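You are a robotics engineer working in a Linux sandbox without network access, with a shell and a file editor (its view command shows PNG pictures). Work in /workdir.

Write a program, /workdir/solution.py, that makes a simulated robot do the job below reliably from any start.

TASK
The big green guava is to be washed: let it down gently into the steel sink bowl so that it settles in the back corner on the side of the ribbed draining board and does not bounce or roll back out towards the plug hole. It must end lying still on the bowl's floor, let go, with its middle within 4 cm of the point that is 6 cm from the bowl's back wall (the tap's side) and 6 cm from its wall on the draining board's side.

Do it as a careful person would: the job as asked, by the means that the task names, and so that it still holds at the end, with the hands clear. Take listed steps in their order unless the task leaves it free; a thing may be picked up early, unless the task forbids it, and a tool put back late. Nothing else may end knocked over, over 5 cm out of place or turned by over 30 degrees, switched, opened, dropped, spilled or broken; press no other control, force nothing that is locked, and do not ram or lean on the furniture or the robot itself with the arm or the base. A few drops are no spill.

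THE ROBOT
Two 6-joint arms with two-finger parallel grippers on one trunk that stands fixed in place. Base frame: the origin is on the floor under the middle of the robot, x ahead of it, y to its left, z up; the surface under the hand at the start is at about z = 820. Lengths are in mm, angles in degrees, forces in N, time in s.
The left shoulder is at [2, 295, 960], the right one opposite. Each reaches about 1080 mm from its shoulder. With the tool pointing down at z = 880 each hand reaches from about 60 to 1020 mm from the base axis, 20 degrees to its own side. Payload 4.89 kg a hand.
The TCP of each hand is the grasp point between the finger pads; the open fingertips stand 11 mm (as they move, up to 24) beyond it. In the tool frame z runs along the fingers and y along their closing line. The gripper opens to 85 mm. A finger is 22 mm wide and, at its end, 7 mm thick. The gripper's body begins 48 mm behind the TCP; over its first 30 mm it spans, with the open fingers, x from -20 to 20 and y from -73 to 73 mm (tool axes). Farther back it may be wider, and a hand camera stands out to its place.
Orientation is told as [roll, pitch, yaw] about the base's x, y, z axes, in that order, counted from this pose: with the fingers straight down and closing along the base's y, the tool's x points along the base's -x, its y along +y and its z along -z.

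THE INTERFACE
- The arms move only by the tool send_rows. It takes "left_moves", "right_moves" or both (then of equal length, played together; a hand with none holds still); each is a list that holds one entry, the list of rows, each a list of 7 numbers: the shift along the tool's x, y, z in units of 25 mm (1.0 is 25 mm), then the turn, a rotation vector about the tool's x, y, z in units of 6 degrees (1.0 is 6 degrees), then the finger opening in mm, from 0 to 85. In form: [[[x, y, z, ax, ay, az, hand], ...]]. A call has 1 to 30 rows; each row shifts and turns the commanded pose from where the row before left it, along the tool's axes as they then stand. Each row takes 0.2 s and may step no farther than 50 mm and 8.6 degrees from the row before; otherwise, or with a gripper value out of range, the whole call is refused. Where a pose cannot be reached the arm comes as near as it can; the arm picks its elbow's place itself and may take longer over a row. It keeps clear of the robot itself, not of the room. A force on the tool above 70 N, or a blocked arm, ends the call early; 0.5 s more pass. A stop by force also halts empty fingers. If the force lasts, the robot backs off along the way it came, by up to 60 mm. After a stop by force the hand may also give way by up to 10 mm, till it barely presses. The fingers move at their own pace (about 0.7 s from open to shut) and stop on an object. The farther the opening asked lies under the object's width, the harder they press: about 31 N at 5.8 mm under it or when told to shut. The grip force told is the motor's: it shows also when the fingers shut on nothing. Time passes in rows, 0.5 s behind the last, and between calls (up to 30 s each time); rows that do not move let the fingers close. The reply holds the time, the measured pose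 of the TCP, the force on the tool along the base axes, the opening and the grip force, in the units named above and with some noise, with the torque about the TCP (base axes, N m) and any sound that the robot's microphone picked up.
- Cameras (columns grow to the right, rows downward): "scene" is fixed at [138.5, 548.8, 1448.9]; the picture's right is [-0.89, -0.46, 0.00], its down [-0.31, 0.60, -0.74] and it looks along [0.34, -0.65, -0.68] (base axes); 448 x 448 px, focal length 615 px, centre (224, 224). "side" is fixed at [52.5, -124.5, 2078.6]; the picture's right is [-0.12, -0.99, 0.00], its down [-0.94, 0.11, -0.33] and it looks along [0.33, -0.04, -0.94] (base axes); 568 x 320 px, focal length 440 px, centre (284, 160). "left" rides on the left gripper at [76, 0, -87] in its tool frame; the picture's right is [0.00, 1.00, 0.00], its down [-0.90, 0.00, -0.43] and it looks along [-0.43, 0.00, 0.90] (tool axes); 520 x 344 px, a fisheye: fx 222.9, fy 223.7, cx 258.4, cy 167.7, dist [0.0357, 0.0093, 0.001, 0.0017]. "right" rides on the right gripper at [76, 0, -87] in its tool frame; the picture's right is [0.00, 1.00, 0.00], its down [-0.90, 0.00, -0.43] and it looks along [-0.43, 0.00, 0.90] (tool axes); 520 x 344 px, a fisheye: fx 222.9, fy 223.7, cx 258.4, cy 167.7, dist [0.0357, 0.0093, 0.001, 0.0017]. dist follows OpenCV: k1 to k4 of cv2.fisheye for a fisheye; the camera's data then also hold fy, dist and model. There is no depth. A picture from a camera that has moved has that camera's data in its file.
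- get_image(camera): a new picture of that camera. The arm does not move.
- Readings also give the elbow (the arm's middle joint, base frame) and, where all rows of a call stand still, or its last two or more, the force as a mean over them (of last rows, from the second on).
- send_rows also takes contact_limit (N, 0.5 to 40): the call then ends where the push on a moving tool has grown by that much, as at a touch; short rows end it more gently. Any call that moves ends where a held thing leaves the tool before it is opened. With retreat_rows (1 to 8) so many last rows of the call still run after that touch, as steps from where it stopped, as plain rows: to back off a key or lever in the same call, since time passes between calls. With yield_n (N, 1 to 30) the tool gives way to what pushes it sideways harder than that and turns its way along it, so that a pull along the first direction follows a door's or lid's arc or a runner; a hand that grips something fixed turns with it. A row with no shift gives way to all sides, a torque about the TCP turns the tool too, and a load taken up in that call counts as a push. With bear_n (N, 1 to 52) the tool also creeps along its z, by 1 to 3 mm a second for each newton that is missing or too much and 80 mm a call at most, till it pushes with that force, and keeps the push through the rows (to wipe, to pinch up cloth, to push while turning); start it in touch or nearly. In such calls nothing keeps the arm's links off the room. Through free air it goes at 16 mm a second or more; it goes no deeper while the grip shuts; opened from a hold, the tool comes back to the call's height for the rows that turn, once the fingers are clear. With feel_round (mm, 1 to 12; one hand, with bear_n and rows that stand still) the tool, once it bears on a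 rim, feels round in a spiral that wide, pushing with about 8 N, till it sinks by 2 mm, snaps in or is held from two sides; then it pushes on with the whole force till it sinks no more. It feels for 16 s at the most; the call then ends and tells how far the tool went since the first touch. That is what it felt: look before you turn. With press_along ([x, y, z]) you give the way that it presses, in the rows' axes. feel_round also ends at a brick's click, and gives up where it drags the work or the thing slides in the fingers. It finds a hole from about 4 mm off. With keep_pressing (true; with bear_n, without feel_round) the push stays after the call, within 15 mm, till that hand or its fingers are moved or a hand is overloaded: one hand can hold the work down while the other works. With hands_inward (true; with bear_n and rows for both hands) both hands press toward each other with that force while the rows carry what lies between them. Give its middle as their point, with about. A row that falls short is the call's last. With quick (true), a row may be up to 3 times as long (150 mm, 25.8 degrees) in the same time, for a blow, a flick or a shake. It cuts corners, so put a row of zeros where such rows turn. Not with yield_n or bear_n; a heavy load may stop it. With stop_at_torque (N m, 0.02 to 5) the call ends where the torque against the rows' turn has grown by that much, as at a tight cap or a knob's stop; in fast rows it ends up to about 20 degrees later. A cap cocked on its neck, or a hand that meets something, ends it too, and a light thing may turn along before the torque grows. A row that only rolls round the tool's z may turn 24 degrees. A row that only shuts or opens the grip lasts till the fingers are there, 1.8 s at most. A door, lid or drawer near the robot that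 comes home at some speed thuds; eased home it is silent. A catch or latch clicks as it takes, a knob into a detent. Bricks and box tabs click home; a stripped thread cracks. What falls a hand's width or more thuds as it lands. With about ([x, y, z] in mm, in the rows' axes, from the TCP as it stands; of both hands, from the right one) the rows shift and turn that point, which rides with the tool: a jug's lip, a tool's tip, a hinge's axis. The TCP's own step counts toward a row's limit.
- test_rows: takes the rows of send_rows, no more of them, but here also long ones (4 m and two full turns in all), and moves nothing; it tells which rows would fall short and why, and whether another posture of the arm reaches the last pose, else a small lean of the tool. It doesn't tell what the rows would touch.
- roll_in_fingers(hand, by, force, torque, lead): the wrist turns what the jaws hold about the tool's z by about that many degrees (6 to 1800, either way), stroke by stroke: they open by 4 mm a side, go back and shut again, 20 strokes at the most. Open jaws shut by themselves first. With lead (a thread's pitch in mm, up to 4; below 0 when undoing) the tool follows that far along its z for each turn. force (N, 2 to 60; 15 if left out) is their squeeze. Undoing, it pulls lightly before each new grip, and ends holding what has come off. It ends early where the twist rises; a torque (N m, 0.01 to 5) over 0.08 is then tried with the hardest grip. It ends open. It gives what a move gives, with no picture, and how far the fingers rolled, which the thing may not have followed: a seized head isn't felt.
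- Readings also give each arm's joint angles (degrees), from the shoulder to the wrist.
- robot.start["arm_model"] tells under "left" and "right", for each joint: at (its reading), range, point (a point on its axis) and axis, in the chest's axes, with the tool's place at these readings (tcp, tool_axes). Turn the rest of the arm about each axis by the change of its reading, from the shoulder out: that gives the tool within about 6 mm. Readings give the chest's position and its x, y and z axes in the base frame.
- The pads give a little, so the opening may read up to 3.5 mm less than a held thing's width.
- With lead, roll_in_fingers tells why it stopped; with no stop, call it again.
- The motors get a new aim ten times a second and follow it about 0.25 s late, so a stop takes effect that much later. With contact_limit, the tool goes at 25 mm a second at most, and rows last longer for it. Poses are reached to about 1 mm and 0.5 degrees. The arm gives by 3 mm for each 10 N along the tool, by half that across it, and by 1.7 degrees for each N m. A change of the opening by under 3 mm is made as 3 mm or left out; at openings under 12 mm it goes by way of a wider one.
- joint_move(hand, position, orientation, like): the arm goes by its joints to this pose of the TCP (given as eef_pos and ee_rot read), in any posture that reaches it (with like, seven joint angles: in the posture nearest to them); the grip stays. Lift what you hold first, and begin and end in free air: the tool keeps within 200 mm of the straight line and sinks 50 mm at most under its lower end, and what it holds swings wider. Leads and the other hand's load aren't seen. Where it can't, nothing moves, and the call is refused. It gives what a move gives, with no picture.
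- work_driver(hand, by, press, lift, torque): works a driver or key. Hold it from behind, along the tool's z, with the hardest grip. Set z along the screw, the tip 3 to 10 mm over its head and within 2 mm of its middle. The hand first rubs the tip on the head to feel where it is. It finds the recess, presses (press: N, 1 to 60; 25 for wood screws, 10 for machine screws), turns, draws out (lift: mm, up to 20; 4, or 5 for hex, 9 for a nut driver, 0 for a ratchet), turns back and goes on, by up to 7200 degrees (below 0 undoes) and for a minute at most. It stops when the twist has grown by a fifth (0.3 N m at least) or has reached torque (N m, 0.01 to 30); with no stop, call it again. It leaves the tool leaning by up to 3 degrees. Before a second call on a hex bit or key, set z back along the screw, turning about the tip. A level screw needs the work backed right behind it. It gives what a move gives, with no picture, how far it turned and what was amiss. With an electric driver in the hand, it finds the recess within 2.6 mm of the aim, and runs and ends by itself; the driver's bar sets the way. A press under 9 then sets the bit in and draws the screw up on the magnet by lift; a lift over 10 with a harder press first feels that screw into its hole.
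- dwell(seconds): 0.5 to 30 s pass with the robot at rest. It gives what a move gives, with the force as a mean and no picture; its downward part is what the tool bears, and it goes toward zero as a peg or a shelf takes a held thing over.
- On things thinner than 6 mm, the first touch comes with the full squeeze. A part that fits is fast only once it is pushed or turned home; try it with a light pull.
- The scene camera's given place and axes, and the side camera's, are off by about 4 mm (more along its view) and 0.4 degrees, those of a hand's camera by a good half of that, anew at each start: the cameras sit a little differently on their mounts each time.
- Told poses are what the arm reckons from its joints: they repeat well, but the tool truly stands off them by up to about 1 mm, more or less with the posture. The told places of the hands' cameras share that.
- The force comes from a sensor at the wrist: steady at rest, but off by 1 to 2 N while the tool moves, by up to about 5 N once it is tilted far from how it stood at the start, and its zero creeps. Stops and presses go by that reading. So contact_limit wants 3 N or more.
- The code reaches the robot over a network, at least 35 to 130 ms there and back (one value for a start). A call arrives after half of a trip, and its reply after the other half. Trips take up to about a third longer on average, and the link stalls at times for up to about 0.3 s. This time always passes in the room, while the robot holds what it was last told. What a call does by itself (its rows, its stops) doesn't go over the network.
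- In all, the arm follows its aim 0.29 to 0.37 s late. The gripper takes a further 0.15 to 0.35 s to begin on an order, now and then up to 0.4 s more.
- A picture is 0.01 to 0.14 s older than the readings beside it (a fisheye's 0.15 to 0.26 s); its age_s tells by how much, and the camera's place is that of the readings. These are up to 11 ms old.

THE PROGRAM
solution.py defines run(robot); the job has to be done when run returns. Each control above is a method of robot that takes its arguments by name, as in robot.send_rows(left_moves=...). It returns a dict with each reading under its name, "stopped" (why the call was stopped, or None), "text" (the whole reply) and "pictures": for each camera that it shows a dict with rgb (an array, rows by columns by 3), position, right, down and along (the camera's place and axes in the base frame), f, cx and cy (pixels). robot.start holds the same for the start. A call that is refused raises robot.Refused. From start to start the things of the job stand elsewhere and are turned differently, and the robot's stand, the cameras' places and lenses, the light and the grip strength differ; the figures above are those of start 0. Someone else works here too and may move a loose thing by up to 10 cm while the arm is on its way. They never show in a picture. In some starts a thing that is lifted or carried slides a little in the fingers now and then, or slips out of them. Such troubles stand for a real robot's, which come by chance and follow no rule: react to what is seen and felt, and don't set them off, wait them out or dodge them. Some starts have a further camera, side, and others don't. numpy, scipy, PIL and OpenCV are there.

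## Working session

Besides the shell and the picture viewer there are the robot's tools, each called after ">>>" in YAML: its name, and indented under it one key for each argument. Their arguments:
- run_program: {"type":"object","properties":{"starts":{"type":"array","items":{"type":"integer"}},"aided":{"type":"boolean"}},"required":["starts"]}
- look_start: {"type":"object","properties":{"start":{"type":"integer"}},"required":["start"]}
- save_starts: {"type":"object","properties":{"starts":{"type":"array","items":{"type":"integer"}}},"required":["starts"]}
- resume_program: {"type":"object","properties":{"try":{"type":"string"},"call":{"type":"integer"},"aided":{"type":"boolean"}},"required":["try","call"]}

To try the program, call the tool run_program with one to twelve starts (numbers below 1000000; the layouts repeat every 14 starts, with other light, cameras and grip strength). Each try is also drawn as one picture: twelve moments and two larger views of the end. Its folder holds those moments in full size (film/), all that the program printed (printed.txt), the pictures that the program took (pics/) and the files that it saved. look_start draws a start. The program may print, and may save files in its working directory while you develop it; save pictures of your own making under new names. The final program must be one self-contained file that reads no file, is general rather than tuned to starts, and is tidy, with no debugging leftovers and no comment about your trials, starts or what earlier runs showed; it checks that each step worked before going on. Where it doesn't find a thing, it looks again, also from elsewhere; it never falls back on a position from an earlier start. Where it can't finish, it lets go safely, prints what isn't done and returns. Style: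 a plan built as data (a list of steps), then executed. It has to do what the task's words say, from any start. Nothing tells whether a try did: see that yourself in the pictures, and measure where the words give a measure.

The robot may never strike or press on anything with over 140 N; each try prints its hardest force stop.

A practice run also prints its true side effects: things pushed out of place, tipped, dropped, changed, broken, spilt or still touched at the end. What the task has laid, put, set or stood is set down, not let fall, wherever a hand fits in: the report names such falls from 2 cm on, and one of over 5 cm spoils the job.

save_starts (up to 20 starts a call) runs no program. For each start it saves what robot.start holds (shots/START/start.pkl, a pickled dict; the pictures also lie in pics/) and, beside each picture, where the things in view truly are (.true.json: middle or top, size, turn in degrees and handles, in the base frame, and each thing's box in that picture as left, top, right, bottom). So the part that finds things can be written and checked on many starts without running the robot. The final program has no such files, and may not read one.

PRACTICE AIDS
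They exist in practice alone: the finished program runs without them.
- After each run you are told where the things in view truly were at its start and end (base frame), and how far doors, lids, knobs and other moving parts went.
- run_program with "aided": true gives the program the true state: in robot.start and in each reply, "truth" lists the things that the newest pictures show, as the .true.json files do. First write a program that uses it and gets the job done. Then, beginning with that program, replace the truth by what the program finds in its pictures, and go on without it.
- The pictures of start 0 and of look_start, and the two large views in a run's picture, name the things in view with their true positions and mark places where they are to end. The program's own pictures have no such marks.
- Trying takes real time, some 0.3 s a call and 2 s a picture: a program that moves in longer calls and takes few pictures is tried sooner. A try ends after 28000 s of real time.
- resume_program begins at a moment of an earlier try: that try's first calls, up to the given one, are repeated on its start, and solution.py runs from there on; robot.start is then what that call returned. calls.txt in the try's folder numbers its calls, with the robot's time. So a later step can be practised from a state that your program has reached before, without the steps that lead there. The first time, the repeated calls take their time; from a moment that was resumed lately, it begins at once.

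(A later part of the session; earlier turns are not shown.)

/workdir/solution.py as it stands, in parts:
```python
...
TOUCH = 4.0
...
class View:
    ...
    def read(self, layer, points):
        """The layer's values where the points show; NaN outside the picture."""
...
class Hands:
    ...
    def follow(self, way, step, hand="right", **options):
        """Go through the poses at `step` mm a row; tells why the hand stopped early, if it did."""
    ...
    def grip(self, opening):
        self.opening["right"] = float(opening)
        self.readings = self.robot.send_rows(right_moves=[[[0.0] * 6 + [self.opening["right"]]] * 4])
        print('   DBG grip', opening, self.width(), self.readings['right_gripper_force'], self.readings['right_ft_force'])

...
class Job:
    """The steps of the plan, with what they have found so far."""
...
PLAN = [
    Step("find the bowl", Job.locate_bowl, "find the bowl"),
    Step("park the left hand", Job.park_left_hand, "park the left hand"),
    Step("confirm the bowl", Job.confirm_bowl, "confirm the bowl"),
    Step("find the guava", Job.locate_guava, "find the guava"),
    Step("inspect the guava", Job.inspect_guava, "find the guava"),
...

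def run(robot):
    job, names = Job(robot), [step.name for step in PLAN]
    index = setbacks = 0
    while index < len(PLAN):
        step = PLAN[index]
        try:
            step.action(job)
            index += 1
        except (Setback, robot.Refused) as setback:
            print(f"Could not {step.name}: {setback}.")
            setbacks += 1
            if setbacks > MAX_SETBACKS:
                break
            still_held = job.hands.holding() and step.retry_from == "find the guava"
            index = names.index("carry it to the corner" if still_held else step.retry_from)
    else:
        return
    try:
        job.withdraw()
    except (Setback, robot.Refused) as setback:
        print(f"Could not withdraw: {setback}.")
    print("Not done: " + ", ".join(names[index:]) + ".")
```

>>> run_program:
  starts: [1,10,7,11]
  aided: true

```text
start 1: the program ran to its end; ended at 62 s after 31 calls; force stops 0; side effects: none; picture: runs/005_start1/film.png
truly, at the start (base frame, mm): guava middle [417.0, -248.0, 853.0], turned 1.0 degrees; sink bowl inside top [510.0, 71.0, 650.0], turned -90.0 degrees; tap spout middle [667.0, 71.0, 1092.0], turned to 0.0 degrees (shut 0.0, open 60.0); dish soap dispenser head middle [587.0, -720.0, 983.0], slid to -0.0 (shut 0.0, open 18.0); plate middle [665.0, -400.0, 830.0], turned 90.0 degrees; rice bowl middle [470.0, -370.0, 845.0], turned 90.0 degrees; dish soap dispenser middle [600.0, -720.0, 885.0], turned -90.0 degrees; rice bowl middle [470.0, -720.0, 847.0], turned 90.0 degrees; tap lever middle [745.0, 11.0, 892.0], turned to 0.0 degrees (shut 0.0, open 40.0); tomato middle [346.0, -359.0, 843.0], turned 90.0 degrees; soup bowl middle [770.0, -730.0, 851.0], turned 90.0 degrees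; plug middle [739.0, 245.0, 836.0], turned -90.0 degrees
truly, at the end (base frame, mm): guava middle [630.0, -81.0, 685.0], turned 2.0 degrees; sink bowl inside top [510.0, 71.0, 650.0], turned -90.0 degrees; tap spout middle [667.0, 71.0, 1092.0], turned to 0.0 degrees (shut 0.0, open 60.0); sponge middle [320.0, 400.0, 836.0]; tap lever middle [745.0, 11.0, 892.0], turned to 0.0 degrees (shut 0.0, open 40.0); dish rack middle [622.0, 478.0, 883.0], turned -180.0 degrees; rice bowl middle [470.0, -370.0, 845.0], turned 90.0 degrees; tomato middle [346.0, -359.0, 843.0], turned 90.0 degrees; chilli drawer middle [771.0, 487.0, 1099.0], slid to 0.0 (shut 0.0, open 91.0)
truly, parts that move: tap spout turns from 0 (shut) to 60 (open) degrees: 0 at the start, 0 to 0 on the way, 0 at the end; dish soap dispenser head slides from 0 (shut) to 18 (open) mm: -0 at the start, -0 to -0 on the way, -0 at the end; tap lever turns from 0 (shut) to 40 (open) degrees: 0 at the start, 0 to 0 on the way, 0 at the end; chilli drawer slides from 0 (shut) to 91 (open) mm: 0 at the start, 0 to 0 on the way, 0 at the end
   DBG bowl [ 5.085e+02  7.160e+01  8.220e+02 -2.000e-01]
   DBG left 6.0 [-1.504e+02  3.305e+02  2.900e+02  2.000e-01  2.000e-01] [-0.2, 0.1, 0.1] 85.3 None []
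   DBG route 76.0 2
   DBG right 10.6 [-5.010e+01 -1.294e+02  2.191e+02  2.000e-01  1.000e-01] [0.4, -0.5, -0.6] 85.3 None []
   DBG right bowl [ 5.027e+02  7.420e+01  8.220e+02 -2.500e-01]
   DBG bowl [ 5.056e+02  7.290e+01  8.220e+02 -2.000e-01]
   DBG route 76.0 2
   DBG right 12.8 [ -49.4 -130.7  220.4   -0.4   -0. ] [-0.2, 0.4, -0.5] 85.3 None []
   DBG guava [ -93. -322.   31.]
   DBG route 85.1 2
   DBG right 15.0 [-9.300e+01 -2.919e+02  2.253e+02  2.000e-01 -1.000e-01] [0.1, 0.3, -0.1] 85.3 None []
   DBG route 212.0 2
   DBG right 16.5 [-9.330e+01 -3.526e+02  2.246e+02 -2.000e-01 -0.000e+00] [-0.3, 0.5, 0.0] 85.3 None []
   DBG route 211.7 2
   DBG right 18.0 [-1.474e+02 -3.516e+02  2.250e+02  2.000e-01  1.000e-01] [0.4, 0.4, -0.8] 85.3 None []
   DBG inspect [ -93. -321.   31.] [ -92.  -321.    29.5] 0.614069
   DBG grasp [ -92.  -321.    29.5  -45.    15. ] 14.831450551418548
   DBG route 77.6 2
   DBG right 20.5 [-104.1 -308.3   92.5  -45.    15. ] [0.6, 0.9, -1.2] 85.3 None []
   DBG ready [ -89.  -321.    29.5] 0.71434325
   DBG right 24.9 [ -90.  -321.5   30.2  -45.    14.7] [0.6, 0.6, -1.2] 85.3 None []
   DBG at [ -88.  -322.    29.5] 0.7428477
   DBG grip 58.0 69.6 24.4 [0.6, 0.4, 3.7]
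   DBG right 28.8 [ -93.  -316.2   54.7  -45.    15. ] [0.7, 0.2, -3.8] 68.5 None []
   DBG landing [ 122. -152. -135.  -45.   15.]
   DBG route 23.2 8
   DBG right 35.3 [ 109.6 -140.1  -74.1  -45.    15. ] [0.7, 0.7, -3.4] 68.5 None []
   DBG right 38.3 [ 117.6 -148.5 -114.2  -45.    15. ] [1.0, 0.7, -2.8] 68.5 None []
   DBG right 43.5 [ 122.  -152.4 -133.6  -45.    15. ] [0.5, 0.2, -3.2] 68.5 stopped in row 23 (right hand): the force on the tool changed by as much as was asked; the commanded pose now lies on the row's line, as far along as the tool got []
   DBG grip 78.5 78.4 0.0 [0.7, 0.2, -1.2]
   DBG right 51.2 [ 110.2 -140.   -71.7  -45.    14.8] [0.5, -0.2, -2.1] 78.4 None []
   DBG grip 85.0 85.3 0.0 [0.7, 0.0, -2.0]
   DBG route 19.1 2
   DBG right 56.5 [-5.150e+01 -1.291e+02  2.199e+02 -2.000e-01  2.000e-01] [-0.4, -0.5, -0.4] 85.3 None []
   DBG guava [ 114. -155. -135.]
The guava lies still in the corner, 8 mm from its goal.

start 10: the program ran to its end; ended at 59 s after 29 calls; force stops 0; side effects: guava broken; picture: runs/005_start10/film.png
truly, at the start (base frame, mm): guava middle [589.0, -150.0, 853.0], turned 1.0 degrees; sink bowl inside top [560.0, 120.0, 650.0], turned -90.0 degrees; tap spout middle [717.0, 120.0, 1092.0], turned to 0.0 degrees (shut 0.0, open 60.0); rice bowl middle [520.0, -320.0, 845.0], turned 90.0 degrees; plate middle [715.0, -350.0, 830.0], turned 90.0 degrees; tomato middle [395.0, -309.0, 843.0], turned 90.0 degrees; tap lever middle [795.0, 61.0, 892.0], turned to 0.0 degrees (shut 0.0, open 40.0); dish soap dispenser head middle [637.0, -670.0, 983.0], slid to -0.0 (shut 0.0, open 18.0); dish soap dispenser middle [650.0, -670.0, 885.0], turned -90.0 degrees; rice bowl middle [520.0, -670.0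, 847.0], turned 90.0 degrees; plug middle [789.0, 295.0, 836.0], turned -90.0 degrees; soup bowl middle [820.0, -680.0, 851.0], turned 90.0 degrees
truly, at the end (base frame, mm): guava middle [684.0, -30.0, 685.0], turned 2.0 degrees; sink bowl inside top [560.0, 120.0, 650.0], turned -90.0 degrees; tap spout middle [717.0, 120.0, 1092.0], turned to 0.0 degrees (shut 0.0, open 60.0); sponge middle [370.0, 450.0, 836.0]; tap lever middle [795.0, 61.0, 892.0], turned to 0.0 degrees (shut 0.0, open 40.0); dish rack middle [672.0, 528.0, 883.0], turned -180.0 degrees; rice bowl middle [520.0, -320.0, 845.0], turned 90.0 degrees; tomato middle [395.0, -309.0, 843.0], turned 90.0 degrees; chilli drawer middle [821.0, 536.0, 1099.0], slid to 0.0 (shut 0.0, open 91.0)
truly, parts that move: tap spout turns from 0 (shut) to 60 (open) degrees: 0 at the start, 0 to 0 on the way, 0 at the end; tap lever turns from 0 (shut) to 40 (open) degrees: 0 at the start, 0 to 0 on the way, 0 at the end; dish soap dispenser head slides from 0 (shut) to 18 (open) mm: -0 at the start, -0 to -0 on the way, -0 at the end; chilli drawer slides from 0 (shut) to 91 (open) mm: 0 at the start, 0 to 0 on the way, 0 at the end
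   DBG bowl [559.8 125.4 822.    0. ]
   DBG left 6.2 [-1.503e+02  3.302e+02  2.900e+02 -1.000e-01 -0.000e+00] [0.2, 0.3, 0.0] 85.1 None []
   DBG route 76.0 2
   DBG right 9.9 [ -49.6 -130.5  219.5    0.    -0. ] [-0.2, -0.5, 0.1] 85.1 None []
   DBG right bowl [ 5.585e+02  1.223e+02  8.180e+02 -5.000e-01]
   DBG bowl [ 5.592e+02  1.238e+02  8.200e+02 -2.000e-01]
   DBG route 76.0 2
   DBG right 12.2 [-4.940e+01 -1.295e+02  2.205e+02  2.000e-01 -0.000e+00] [0.1, -0.1, 0.0] 85.1 None []
   DBG guava [  29. -274.   31.]
   DBG route 76.2 2
   DBG right 14.3 [ 2.800e+01 -2.450e+02  2.249e+02 -2.000e-01 -0.000e+00] [-0.4, -0.1, -0.1] 85.1 None []
   DBG route 157.7 2
   DBG right 15.7 [ 2.910e+01 -3.042e+02  2.250e+02 -2.000e-01  1.000e-01] [-0.2, 0.2, 0.1] 85.1 None []
   DBG route 205.6 2
   DBG right 17.1 [-2.640e+01 -3.042e+02  2.246e+02  2.000e-01  1.000e-01] [0.1, -0.2, -0.1] 85.1 None []
   DBG inspect [  30. -274.   31.] [  30. -275.   31.] 0.817434
   DBG grasp [  30. -275.   31.  -45.   15.] 16.33145055141855
   DBG route 79.1 2
   DBG right 19.6 [  18.1 -263.8   93.8  -45.    14.7] [-0.2, 0.0, 0.6] 85.1 None []
   DBG ready [  31. -274.   31.] 0.8216099
   DBG right 23.8 [  31.  -273.8   31.5  -45.    15.3] [0.0, 0.5, 0.2] 85.1 None []
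   DBG at [  32. -275.   31.] 0.7536292
   DBG grip 58.0 63.6 22.3 [1.0, -0.5, 6.1]
   DBG right 28.9 [  25.6 -269.3   55.9  -45.    15.1] [0.2, 0.0, -2.4] 63.3 None []
   DBG landing [ 124. -154. -135.  -45.   15.]
   DBG route 24.6 8
   DBG right 34.1 [ 110.6 -141.9  -73.5  -45.    14.8] [0.3, 0.2, -1.7] 63.3 None []
   DBG right 37.0 [ 120.3 -149.4 -112.7  -45.2   14.6] [0.0, 0.5, -1.8] 63.3 None []
   DBG right 42.7 [ 124.4 -153.7 -133.7  -45.    15. ] [0.0, 0.7, -2.0] 63.3 stopped in row 25 (right hand): the force on the tool changed by as much as was asked; the commanded pose now lies on the row's line, as far along as the tool got []
   DBG grip 73.3 73.5 0.0 [0.2, 0.7, 0.0]
   DBG right 50.3 [ 112.5 -141.5  -71.   -45.    15. ] [0.0, 0.4, -0.3] 73.5 None []
   DBG grip 85.0 85.1 0.1 [0.2, 0.5, -0.2]
   DBG route 18.1 2
   DBG right 55.8 [-5.120e+01 -1.312e+02  2.200e+02  0.000e+00  2.000e-01] [0.3, 0.1, -0.1] 85.1 None []
   DBG guava [ 124. -157. -135.]
The guava lies still in the corner, 2 mm from its goal.

start 7: the program ran to its end; ended at 60 s after 29 calls; force stops 0; side effects: guava broken; picture: runs/005_start7/film.png
truly, at the start (base frame, mm): guava middle [499.0, -259.0, 853.0], turned -88.0 degrees; sink bowl inside top [510.0, 71.0, 650.0], turned -90.0 degrees; tap spout middle [667.0, 71.0, 1092.0], turned to 0.0 degrees (shut 0.0, open 60.0); rice bowl middle [470.0, -370.0, 845.0], turned 90.0 degrees; plate middle [665.0, -400.0, 830.0], turned 90.0 degrees; dish soap dispenser head middle [587.0, -720.0, 983.0], slid to -0.0 (shut 0.0, open 18.0); dish soap dispenser middle [600.0, -720.0, 885.0], turned -90.0 degrees; tomato middle [346.0, -359.0, 843.0], turned 90.0 degrees; rice bowl middle [470.0, -720.0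, 847.0], turned 90.0 degrees; tap lever middle [745.0, 11.0, 892.0], turned to 0.0 degrees (shut 0.0, open 40.0); soup bowl middle [770.0, -730.0, 851.0], turned 90.0 degrees; plug middle [739.0, 245.0, 836.0], turned -90.0 degrees
truly, at the end (base frame, mm): guava middle [635.0, -87.0, 685.0], turned -89.0 degrees; sink bowl inside top [510.0, 71.0, 650.0], turned -90.0 degrees; tap spout middle [667.0, 71.0, 1092.0], turned to 0.0 degrees (shut 0.0, open 60.0); sponge middle [320.0, 400.0, 836.0]; tap lever middle [745.0, 11.0, 892.0], turned to 0.0 degrees (shut 0.0, open 40.0); rice bowl middle [470.0, -370.0, 845.0], turned 90.0 degrees; dish rack middle [622.0, 478.0, 883.0], turned -180.0 degrees; tomato middle [346.0, -359.0, 843.0], turned 90.0 degrees; chilli drawer middle [771.0, 487.0, 1099.0], slid to 0.0 (shut 0.0, open 91.0); plate middle [665.0, -400.0, 830.0], turned 90.0 degrees
truly, parts that move: tap spout turns from 0 (shut) to 60 (open) degrees: 0 at the start, 0 to 0 on the way, 0 at the end; dish soap dispenser head slides from 0 (shut) to 18 (open) mm: -0 at the start, -0 to -0 on the way, -0 at the end; tap lever turns from 0 (shut) to 40 (open) degrees: 0 at the start, 0 to 0 on the way, 0 at the end; chilli drawer slides from 0 (shut) to 91 (open) mm: 0 at the start, 0 to 0 on the way, 0 at the end
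   DBG bowl [509.5  66.1 820.    0. ]
   DBG left 6.1 [-1.499e+02  3.300e+02  2.903e+02  1.000e-01 -0.000e+00] [-0.8, -0.3, 0.9] 85.3 None []
   DBG route 76.0 2
   DBG right 10.2 [ -50.1 -129.   220.     0.    -0. ] [0.0, -0.1, 0.1] 85.3 None []
   DBG right bowl [511.5  67.  820.    0. ]
   DBG bowl [510.5  66.6 820.    0. ]
   DBG route 76.0 2
   DBG right 12.4 [ -49.7 -130.6  220.3    0.    -0. ] [-0.4, -0.5, -0.3] 85.3 None []
   DBG guava [ -10. -330.   31.]
   DBG route 81.0 2
   DBG right 14.7 [ -10.6 -299.8  224.5    0.    -0. ] [-0.8, 0.5, -0.2] 85.3 None []
   DBG route 211.6 2
   DBG right 16.1 [-9.900e+00 -3.600e+02  2.254e+02  0.000e+00  1.000e-01] [-0.2, 0.4, 0.1] 85.3 None []
   DBG route 212.0 2
   DBG right 17.6 [-6.490e+01 -3.600e+02  2.247e+02  0.000e+00 -1.000e-01] [0.2, -0.2, -0.3] 85.3 None []
   DBG inspect [ -11. -327.   31.] [ -11.  -328.    32.5] 0.6880558
   DBG grasp [ -11.  -328.    32.5  -45.    15. ] 17.83145055141855
   DBG route 80.6 2
   DBG right 20.1 [ -22.4 -315.6   95.6  -44.9   14.9] [-0.3, 0.0, 0.5] 85.3 None []
   DBG ready [ -13.  -328.    32.5] 0.7953333
   DBG right 24.4 [ -14.1 -328.4   32.9  -44.9   14.9] [0.3, -0.1, 0.6] 85.3 None []
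   DBG at [ -12.  -328.    32.5] 0.6757838
   DBG grip 58.0 65.5 36.4 [-0.5, -0.9, 8.5]
   DBG right 29.5 [ -18.1 -322.8   56.6  -44.9   14.8] [0.6, 0.0, -2.6] 64.0 None []
   DBG landing [ 124. -154. -135.  -45.   15.]
   DBG route 24.4 8
   DBG right 35.5 [ 113.5 -142.6  -72.8  -45.    15. ] [0.2, 0.0, -1.7] 64.0 None []
   DBG right 38.4 [ 120.1 -150.  -113.8  -45.    15. ] [0.2, 0.2, -1.9] 64.0 None []
   DBG right 43.4 [ 123.8 -153.4 -131.1  -45.4   15.5] [0.4, 0.1, -1.9] 64.0 stopped in row 22 (right hand): the force on the tool changed by as much as was asked; the commanded pose now lies on the row's line, as far along as the tool got []
   DBG grip 74.0 73.9 0.0 [0.8, 0.0, 0.5]
   DBG right 51.0 [ 111.6 -141.1  -68.9  -45.4   15.5] [0.3, 0.3, -0.1] 73.9 None []
   DBG grip 85.0 85.3 0.0 [0.2, 0.3, 0.1]
   DBG route 18.7 2
   DBG right 56.6 [-5.140e+01 -1.294e+02  2.195e+02  1.000e-01  4.000e-01] [-0.4, 0.4, -0.2] 85.3 None []
   DBG guava [ 127. -157. -135.]
The guava lies still in the corner, 4 mm from its goal.

start 11: the program ran to its end; ended at 62 s after 30 calls; force stops 0; side effects: guava broken; picture: runs/005_start11/film.png
truly, at the start (base frame, mm): guava middle [363.0, -270.0, 853.0], turned -180.0 degrees; sink bowl inside top [510.0, 71.0, 650.0], turned -90.0 degrees; tap spout middle [667.0, 71.0, 1092.0], turned to 0.0 degrees (shut 0.0, open 60.0); rice bowl middle [470.0, -370.0, 845.0], turned 90.0 degrees; tomato middle [346.0, -359.0, 843.0], turned 90.0 degrees; plate middle [665.0, -400.0, 830.0], turned 90.0 degrees; tap lever middle [745.0, 11.0, 892.0], turned to 0.0 degrees (shut 0.0, open 40.0); dish soap dispenser head middle [587.0, -720.0, 983.0], slid to -0.0 (shut 0.0, open 18.0); dish soap dispenser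 middle [600.0, -720.0, 885.0], turned -90.0 degrees; rice bowl middle [470.0, -720.0, 847.0], turned 90.0 degrees; plug middle [739.0, 245.0, 836.0], turned -90.0 degrees
truly, at the end (base frame, mm): guava middle [635.0, -84.0, 685.0], turned -179.0 degrees; sink bowl inside top [510.0, 71.0, 650.0], turned -90.0 degrees; tap spout middle [667.0, 71.0, 1092.0], turned to 0.0 degrees (shut 0.0, open 60.0); sponge middle [320.0, 400.0, 836.0]; tap lever middle [745.0, 11.0, 892.0], turned to 0.0 degrees (shut 0.0, open 40.0); dish rack middle [622.0, 478.0, 883.0], turned -180.0 degrees; rice bowl middle [470.0, -370.0, 845.0], turned 90.0 degrees; tomato middle [346.0, -359.0, 843.0], turned 90.0 degrees; chilli drawer middle [771.0, 487.0, 1099.0], slid to 0.0 (shut 0.0, open 91.0)
truly, parts that move: tap spout turns from 0 (shut) to 60 (open) degrees: 0 at the start, 0 to 0 on the way, 0 at the end; tap lever turns from 0 (shut) to 40 (open) degrees: 0 at the start, 0 to 0 on the way, 0 at the end; dish soap dispenser head slides from 0 (shut) to 18 (open) mm: -0 at the start, -0 to -0 on the way, -0 at the end; chilli drawer slides from 0 (shut) to 91 (open) mm: 0 at the start, 0 to 0 on the way, 0 at the end; right sink door turns from 0 (shut) to 100 (open) degrees: 0 at the start, 0 to 0 on the way, 0 at the end
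   DBG bowl [ 5.142e+02  7.210e+01  8.240e+02 -2.000e-01]
   DBG left 6.0 [-1.503e+02  3.300e+02  2.899e+02  2.000e-01 -0.000e+00] [0.9, -0.5, -0.9] 85.1 None []
   DBG route 76.0 2
   DBG right 9.4 [-4.960e+01 -1.297e+02  2.196e+02 -2.000e-01 -0.000e+00] [-0.2, 0.4, -0.3] 85.1 None []
   DBG right bowl [507.8  71.6 818.    0. ]
   DBG bowl [ 5.11e+02  7.18e+01  8.21e+02 -1.00e-01]
   DBG route 76.0 2
   DBG right 11.7 [-4.980e+01 -1.305e+02  2.198e+02  1.000e-01 -0.000e+00] [-0.1, -0.3, -0.2] 85.1 None []
   DBG guava [-148. -341.   31.]
   DBG route 86.6 2
   DBG right 14.4 [-1.478e+02 -3.109e+02  2.251e+02  2.000e-01  1.000e-01] [-0.5, 0.4, -0.2] 85.1 None []
   DBG route 212.0 2
   DBG right 16.0 [-1.481e+02 -3.711e+02  2.251e+02  1.000e-01 -0.000e+00] [-0.1, 0.0, 0.0] 85.1 None []
   DBG route 212.0 2
   DBG right 17.5 [-2.032e+02 -3.708e+02  2.249e+02 -4.000e-01  1.000e-01] [-0.3, 0.2, 0.4] 85.1 None []
   DBG inspect [-148. -341.   31.] [-148. -341.   31.] 0.78955036
   DBG grasp [-148. -341.   31.  -45.   15.] 16.33145055141855
   DBG route 79.1 2
   DBG right 20.1 [-159.7 -329.6   93.9  -44.9   15. ] [0.5, 0.0, 0.9] 85.1 None []
   DBG ready [-145. -341.   31.] 0.81351835
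   DBG right 24.4 [-145.6 -340.7   31.2  -44.8   14.9] [0.4, -0.1, 0.4] 85.1 None []
   DBG at [-145. -340.   31.] 0.728916
   DBG grip 58.0 63.3 23.7 [-1.3, -1.5, 6.5]
   DBG right 29.2 [-150.2 -336.2   56.3  -45.2   14.9] [0.4, 0.0, -1.6] 63.3 None []
   DBG landing [ 124. -154. -135.  -45.   15.]
   DBG route 24.6 8
   DBG right 37.4 [ 112.8 -140.6  -73.   -44.9   14.7] [0.7, 0.1, -0.9] 63.3 None []
   DBG right 40.4 [ 120.4 -149.6 -114.4  -44.9   15.1] [0.3, -0.1, -1.5] 63.3 None []
   DBG right 46.0 [ 124.4 -154.1 -134.4  -44.9   15.2] [0.5, 0.2, -1.4] 63.3 stopped in row 25 (right hand): the force on the tool changed by as much as was asked; the commanded pose now lies on the row's line, as far along as the tool got []
   DBG grip 73.3 73.2 0.1 [0.5, 0.0, 1.0]
   DBG right 53.8 [ 112.1 -141.9  -71.6  -44.9   15.2] [0.3, -0.1, 0.4] 73.2 None []
   DBG grip 85.0 85.1 0.0 [0.8, -0.6, 0.5]
   DBG route 17.6 2
   DBG right 59.4 [-5.050e+01 -1.301e+02  2.203e+02 -2.000e-01  2.000e-01] [-0.1, 0.0, -0.1] 85.1 None []
   DBG guava [ 120. -160. -135.]
The guava lies still in the corner, 6 mm from its goal.
```

```bash
cd /workdir; cp solution.py v1.py; cut -c1-150 runs/005_start10/calls.txt; ls runs/005_start10/pics | head -50; cat runs/005_start10/pics/$(ls runs/005_start10/pics | grep true | tail -1) | cut -c1-400
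python3 - <<'E'
s=open('v1.py').read()
s=s[:s.index('def run(robot):')]+'''
def run(robot):
    import builtins
    job=Job(robot)
    for st in PLAN[:6]: st.action(job)
    h=job.hands
    h.follow([job.grasp],4.0,contact_limit=TOUCH)
    n=0
    for op in np.arange(76,62,-1.0):
        h.readings=robot.send_rows(right_moves=[[[0.0]*6+[op+5]]*2+[[0.0]*6+[op]]*5]); r=h.readings
        print('CURVE',op,r['right_grip_width'],r['right_gripper_force'],r['right_ft_force'],[l for l in r['text'].split('\\n') if not l.startswith(('left','right','chest','time'))])
        if r['right_gripper_force']>11: break
    h.grip(85)
'''
open('solution.py','w').write(s)
E
```

```text
1 0.1 s get_image
2 6.2 s send_rows
3 9.9 s send_rows
4 10.0 s get_image
5 12.2 s send_rows
6 12.3 s get_image
7 14.3 s send_rows
8 14.4 s get_image
9 15.7 s send_rows
10 15.8 s get_image
11 17.1 s send_rows
12 17.2 s get_image
13 19.6 s send_rows
14 19.7 s get_image
15 23.8 s send_rows
16 23.9 s get_image
17 27.2 s send_rows
18 28.9 s send_rows
19 34.1 s send_rows
20 37.0 s send_rows
21 42.7 s send_rows
22 44.6 s send_rows
23 46.2 s dwell
24 50.3 s send_rows
25 52.3 s send_rows
26 55.8 s send_rows
27 55.9 s get_image
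28 58.5 s dwell
29 58.6 s get_image
000_left.json
000_left.png
000_right.json
000_right.png
000_scene.json
000_scene.png
000_side.json
000_side.png
001_left.json
001_left.png
005_right.json
005_right.png
008_right.json
008_right.png
010_right.json
010_right.png
012_right.json
012_right.png
014_right.json
014_right.png
017_right.json
017_right.png
020_right.json
020_right.png
036_right.json
036_right.png
038_right.json
038_right.pngcat: runs/005_start10/pics/: Is a directory
```

>>> run_program:
  starts: [10,7,1]
  aided: true

```text
start 10: the program ran to its end; ended at 51 s after 26 calls; force stops 0; side effects: none; picture: runs/006_start10/film.png
truly, at the start (base frame, mm): guava middle [589.0, -150.0, 853.0], turned 1.0 degrees; sink bowl inside top [560.0, 120.0, 650.0], turned -90.0 degrees; tap spout middle [717.0, 120.0, 1092.0], turned to 0.0 degrees (shut 0.0, open 60.0); rice bowl middle [520.0, -320.0, 845.0], turned 90.0 degrees; plate middle [715.0, -350.0, 830.0], turned 90.0 degrees; tomato middle [395.0, -309.0, 843.0], turned 90.0 degrees; tap lever middle [795.0, 61.0, 892.0], turned to 0.0 degrees (shut 0.0, open 40.0); dish soap dispenser head middle [637.0, -670.0, 983.0], slid to -0.0 (shut 0.0, open 18.0); dish soap dispenser middle [650.0, -670.0, 885.0], turned -90.0 degrees; rice bowl middle [520.0, -670.0, 847.0], turned 90.0 degrees; plug middle [789.0, 295.0, 836.0], turned -90.0 degrees; soup bowl middle [820.0, -680.0, 851.0], turned 90.0 degrees
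truly, at the end (base frame, mm): guava middle [590.0, -151.0, 853.0], turned 2.0 degrees; sink bowl inside top [560.0, 120.0, 650.0], turned -90.0 degrees; rice bowl middle [520.0, -320.0, 845.0], turned 90.0 degrees; plate middle [715.0, -350.0, 830.0], turned 90.0 degrees; tomato middle [395.0, -309.0, 843.0], turned 90.0 degrees; sponge middle [370.0, 450.0, 836.0]; tap lever middle [795.0, 61.0, 892.0], turned to 0.0 degrees (shut 0.0, open 40.0); dish rack middle [672.0, 528.0, 883.0], turned -180.0 degrees; tap spout middle [717.0, 120.0, 1092.0], turned to 0.0 degrees (shut 0.0, open 60.0); chilli drawer middle [821.0, 536.0, 1099.0], slid to 0.0 (shut 0.0, open 91.0)
truly, parts that move: tap spout turns from 0 (shut) to 60 (open) degrees: 0 at the start, 0 to 0 on the way, 0 at the end; tap lever turns from 0 (shut) to 40 (open) degrees: 0 at the start, 0 to 0 on the way, 0 at the end; dish soap dispenser head slides from 0 (shut) to 18 (open) mm: -0 at the start, -0 to -0 on the way, -0 at the end; chilli drawer slides from 0 (shut) to 91 (open) mm: 0 at the start, 0 to 0 on the way, 0 at the end
   DBG bowl [559.9 125.4 822.    0. ]
   DBG left 6.1 [-1.509e+02  3.302e+02  2.899e+02 -1.000e-01 -0.000e+00] [0.2, 0.0, 0.0] 85.1 None []
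   DBG route 76.0 2
   DBG right 9.9 [ -49.5 -130.2  219.3    0.    -0. ] [-0.1, -0.3, -0.2] 85.1 None []
   DBG right bowl [558.8 120.3 818.    0. ]
   DBG bowl [559.3 122.8 820.    0. ]
   DBG route 76.0 2
   DBG right 12.0 [ -50.2 -130.5  220.6    0.    -0. ] [0.1, -0.2, 0.3] 85.1 None []
   DBG guava [  28. -274.   31.]
   DBG route 77.3 2
   DBG right 14.2 [ 2.840e+01 -2.440e+02  2.247e+02  0.000e+00 -1.000e-01] [-0.2, -0.1, -0.3] 85.1 None []
   DBG route 156.9 2
   DBG right 15.6 [  27.8 -303.8  224.8    0.    -0. ] [0.0, 0.4, 0.1] 85.1 None []
   DBG route 205.4 2
   DBG right 17.0 [-2.750e+01 -3.044e+02  2.244e+02  0.000e+00  1.000e-01] [0.0, 0.1, -0.1] 85.1 None []
   DBG inspect [  28. -273.   31.] [  29. -274.   31.] 0.80850965
   DBG grasp [  29. -274.   31.  -45.   15.] 16.33145055141855
   DBG route 79.1 2
   DBG right 19.5 [  17.7 -261.4   94.6  -45.    15.1] [-0.1, 0.2, 0.1] 85.1 None []
   DBG ready [  30. -274.   31.] 0.8065266
   DBG right 23.8 [  29.8 -274.2   29.8  -44.9   15.1] [0.1, 0.4, 0.2] 85.1 None []
CURVE 76.0 76.4 0.0 [0.1, 0.3, 0.2] []
CURVE 75.0 75.6 0.2 [-0.2, 0.1, 0.2] []
CURVE 74.0 74.5 1.7 [-0.2, 0.4, 0.7] []
CURVE 73.0 73.9 3.1 [0.6, 0.4, 0.3] ['stopped in row 7 (right hand): the held thing left the tool; the commanded pose is now the measured one']
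CURVE 72.0 73.2 4.5 [0.6, 0.6, 0.8] []
CURVE 71.0 72.8 5.4 [-0.4, 0.3, 1.4] []
CURVE 70.0 72.8 5.9 [-0.5, 0.0, 1.6] []
CURVE 69.0 71.6 8.8 [-0.4, 0.6, 0.3] []
CURVE 68.0 71.2 10.6 [0.7, -0.2, 2.1] []
CURVE 67.0 70.9 12.9 [0.8, 1.3, 2.3] []
   DBG grip 85 85.1 0.0 [0.1, 0.2, 0.4]

start 7: the program ran to its end; ended at 46 s after 24 calls; force stops 0; side effects: none; picture: runs/006_start7/film.png
truly, at the start (base frame, mm): guava middle [499.0, -259.0, 853.0], turned -88.0 degrees; sink bowl inside top [510.0, 71.0, 650.0], turned -90.0 degrees; tap spout middle [667.0, 71.0, 1092.0], turned to 0.0 degrees (shut 0.0, open 60.0); rice bowl middle [470.0, -370.0, 845.0], turned 90.0 degrees; plate middle [665.0, -400.0, 830.0], turned 90.0 degrees; dish soap dispenser head middle [587.0, -720.0, 983.0], slid to -0.0 (shut 0.0, open 18.0); dish soap dispenser middle [600.0, -720.0, 885.0], turned -90.0 degrees; tomato middle [346.0, -359.0, 843.0], turned 90.0 degrees; rice bowl middle [470.0, -720.0, 847.0], turned 90.0 degrees; tap lever middle [745.0, 11.0, 892.0], turned to 0.0 degrees (shut 0.0, open 40.0); soup bowl middle [770.0, -730.0, 851.0], turned 90.0 degrees; plug middle [739.0, 245.0, 836.0], turned -90.0 degrees
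truly, at the end (base frame, mm): guava middle [499.0, -260.0, 853.0], turned -88.0 degrees; sink bowl inside top [510.0, 71.0, 650.0], turned -90.0 degrees; rice bowl middle [470.0, -370.0, 845.0], turned 90.0 degrees; tomato middle [346.0, -359.0, 843.0], turned 90.0 degrees; plate middle [665.0, -400.0, 830.0], turned 90.0 degrees; sponge middle [320.0, 400.0, 836.0]; dish rack middle [622.0, 478.0, 883.0], turned -180.0 degrees; tap lever middle [745.0, 11.0, 892.0], turned to 0.0 degrees (shut 0.0, open 40.0); chilli drawer middle [771.0, 487.0, 1099.0], slid to 0.0 (shut 0.0, open 91.0); tap spout middle [667.0, 71.0, 1092.0], turned to 0.0 degrees (shut 0.0, open 60.0)
truly, parts that move: tap spout turns from 0 (shut) to 60 (open) degrees: 0 at the start, 0 to 0 on the way, 0 at the end; dish soap dispenser head slides from 0 (shut) to 18 (open) mm: -0 at the start, -0 to -0 on the way, -0 at the end; tap lever turns from 0 (shut) to 40 (open) degrees: 0 at the start, 0 to 0 on the way, 0 at the end; chilli drawer slides from 0 (shut) to 91 (open) mm: 0 at the start, 0 to 0 on the way, 0 at the end
   DBG bowl [509.5  66.1 820.    0. ]
   DBG left 6.2 [-1.500e+02  3.299e+02  2.903e+02  1.000e-01 -0.000e+00] [-0.5, -0.4, 0.4] 85.3 None []
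   DBG route 76.0 2
   DBG right 10.3 [-5.000e+01 -1.289e+02  2.196e+02  0.000e+00  1.000e-01] [0.0, -0.4, 0.1] 85.3 None []
   DBG right bowl [511.9  68.  820.    0. ]
   DBG bowl [510.7  67.  820.    0. ]
   DBG route 76.0 2
   DBG right 12.5 [ -50.  -130.2  220.7    0.    -0. ] [-0.2, -0.5, -0.3] 85.3 None []
   DBG guava [ -10. -330.   31.]
   DBG route 80.9 2
   DBG right 14.8 [ -10.3 -301.   224.6    0.    -0. ] [-0.3, 0.1, 0.0] 85.3 None []
   DBG route 211.7 2
   DBG right 16.3 [-1.000e+01 -3.602e+02  2.245e+02  0.000e+00  1.000e-01] [0.2, -0.1, 0.2] 85.3 None []
   DBG route 211.6 2
   DBG right 17.7 [-6.490e+01 -3.590e+02  2.254e+02  0.000e+00  2.000e-01] [0.5, 0.6, -0.3] 85.3 None []
   DBG inspect [ -11. -328.   31.] [ -11. -328.   31.] 0.67257947
   DBG grasp [ -11. -328.   31.  -45.   15.] 16.33145055141855
   DBG route 79.1 2
   DBG right 20.2 [ -23.5 -316.4   93.2  -44.9   14.8] [0.1, 0.3, 0.1] 85.3 None []
   DBG ready [ -12. -329.   31.] 0.81144094
   DBG right 24.5 [ -12.1 -327.8   31.   -44.9   15. ] [0.4, 0.1, 0.4] 85.3 None []
CURVE 76.0 76.9 0.6 [0.5, 0.2, 0.9] []
CURVE 75.0 75.6 1.2 [0.3, 0.4, 0.9] []
CURVE 74.0 74.8 1.0 [1.0, 0.3, -0.5] ['stopped in row 7 (right hand): the held thing left the tool; the commanded pose is now the measured one']
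CURVE 73.0 73.9 4.0 [0.3, 0.5, 1.4] []
CURVE 72.0 73.5 5.6 [0.9, 0.6, 1.3] []
CURVE 71.0 72.9 9.3 [0.0, 0.5, 3.9] []
CURVE 70.0 72.5 9.4 [0.2, 0.5, 2.5] []
CURVE 69.0 72.0 12.6 [-1.2, -0.4, 4.3] []
   DBG grip 85 85.3 0.0 [0.0, 0.0, 0.0]

start 1: the program ran to its end; ended at 50 s after 25 calls; force stops 0; side effects: none; picture: runs/006_start1/film.png
truly, at the start (base frame, mm): guava middle [417.0, -248.0, 853.0], turned 1.0 degrees; sink bowl inside top [510.0, 71.0, 650.0], turned -90.0 degrees; tap spout middle [667.0, 71.0, 1092.0], turned to 0.0 degrees (shut 0.0, open 60.0); dish soap dispenser head middle [587.0, -720.0, 983.0], slid to -0.0 (shut 0.0, open 18.0); plate middle [665.0, -400.0, 830.0], turned 90.0 degrees; rice bowl middle [470.0, -370.0, 845.0], turned 90.0 degrees; dish soap dispenser middle [600.0, -720.0, 885.0], turned -90.0 degrees; rice bowl middle [470.0, -720.0, 847.0], turned 90.0 degrees; tap lever middle [745.0, 11.0, 892.0], turned to 0.0 degrees (shut 0.0, open 40.0); tomato middle [346.0, -359.0, 843.0], turned 90.0 degrees; soup bowl middle [770.0, -730.0, 851.0], turned 90.0 degrees; plug middle [739.0, 245.0, 836.0], turned -90.0 degrees
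truly, at the end (base frame, mm): guava middle [417.0, -248.0, 853.0], turned 2.0 degrees; sink bowl inside top [510.0, 71.0, 650.0], turned -90.0 degrees; tomato middle [346.0, -359.0, 843.0], turned 90.0 degrees; rice bowl middle [470.0, -370.0, 845.0], turned 90.0 degrees; sponge middle [320.0, 400.0, 836.0]; plate middle [665.0, -400.0, 830.0], turned 90.0 degrees; dish rack middle [622.0, 478.0, 883.0], turned -180.0 degrees; chilli drawer middle [771.0, 487.0, 1099.0], slid to 0.0 (shut 0.0, open 91.0); tap lever middle [745.0, 11.0, 892.0], turned to 0.0 degrees (shut 0.0, open 40.0)
truly, parts that move: tap spout turns from 0 (shut) to 60 (open) degrees: 0 at the start, 0 to 0 on the way, 0 at the end; dish soap dispenser head slides from 0 (shut) to 18 (open) mm: -0 at the start, -0 to -0 on the way, -0 at the end; tap lever turns from 0 (shut) to 40 (open) degrees: 0 at the start, 0 to 0 on the way, 0 at the end; chilli drawer slides from 0 (shut) to 91 (open) mm: 0 at the start, 0 to 0 on the way, 0 at the end
   DBG bowl [ 5.085e+02  7.160e+01  8.220e+02 -2.000e-01]
   DBG left 6.0 [-1.502e+02  3.301e+02  2.901e+02  2.000e-01  2.000e-01] [-0.3, 0.1, -0.1] 85.3 None []
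   DBG route 76.0 2
   DBG right 10.6 [-4.970e+01 -1.299e+02  2.191e+02  2.000e-01  1.000e-01] [0.3, -0.9, -0.5] 85.3 None []
   DBG right bowl [ 5.031e+02  7.420e+01  8.220e+02 -2.500e-01]
   DBG bowl [ 5.058e+02  7.290e+01  8.220e+02 -2.000e-01]
   DBG route 76.0 2
   DBG right 12.7 [ -49.5 -130.1  220.2   -0.4   -0. ] [0.3, 0.0, -0.3] 85.3 None []
   DBG guava [ -93. -322.   31.]
   DBG route 84.8 2
   DBG right 15.0 [-9.350e+01 -2.918e+02  2.246e+02  2.000e-01 -1.000e-01] [-0.1, 0.2, -0.3] 85.3 None []
   DBG route 211.7 2
   DBG right 16.4 [-9.290e+01 -3.526e+02  2.253e+02  2.000e-01 -2.000e-01] [0.3, 0.3, -0.3] 85.3 None []
   DBG route 212.0 2
   DBG right 18.0 [-1.476e+02 -3.516e+02  2.250e+02  2.000e-01  1.000e-01] [0.1, 0.6, -0.8] 85.3 None []
   DBG inspect [ -92. -322.   31.] [ -93.  -322.    32.5] 0.61609614
   DBG grasp [ -93.  -322.    32.5  -45.    15. ] 17.83145055141855
   DBG route 80.6 2
   DBG right 20.6 [-104.8 -310.5   95.2  -45.    15. ] [1.2, 0.5, -0.9] 85.3 None []
   DBG ready [ -91.  -320.    32.5] 0.69393283
   DBG right 24.8 [ -90.  -320.1   32.5  -45.    15. ] [0.5, 0.1, -1.2] 85.3 None []
CURVE 76.0 76.0 0.0 [0.7, 0.0, -1.1] []
CURVE 75.0 75.2 0.3 [0.6, -0.2, -0.8] []
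CURVE 74.0 84.0 0.0 [0.7, 0.1, -0.9] ['stopped in row 6 (right hand): the held thing left the tool; the commanded pose is now the measured one']
CURVE 73.0 74.1 3.6 [0.7, 0.3, 0.2] []
CURVE 72.0 73.6 5.3 [-0.1, -0.2, 2.6] []
CURVE 71.0 73.2 6.5 [1.6, 0.3, -0.9] []
CURVE 70.0 72.8 7.6 [1.3, 0.3, -1.2] []
CURVE 69.0 72.4 9.3 [-0.3, -0.2, 2.7] []
CURVE 68.0 71.5 12.9 [0.3, -0.2, 2.9] []
   DBG grip 85 85.3 0.0 [0.7, 0.0, -0.4]
```

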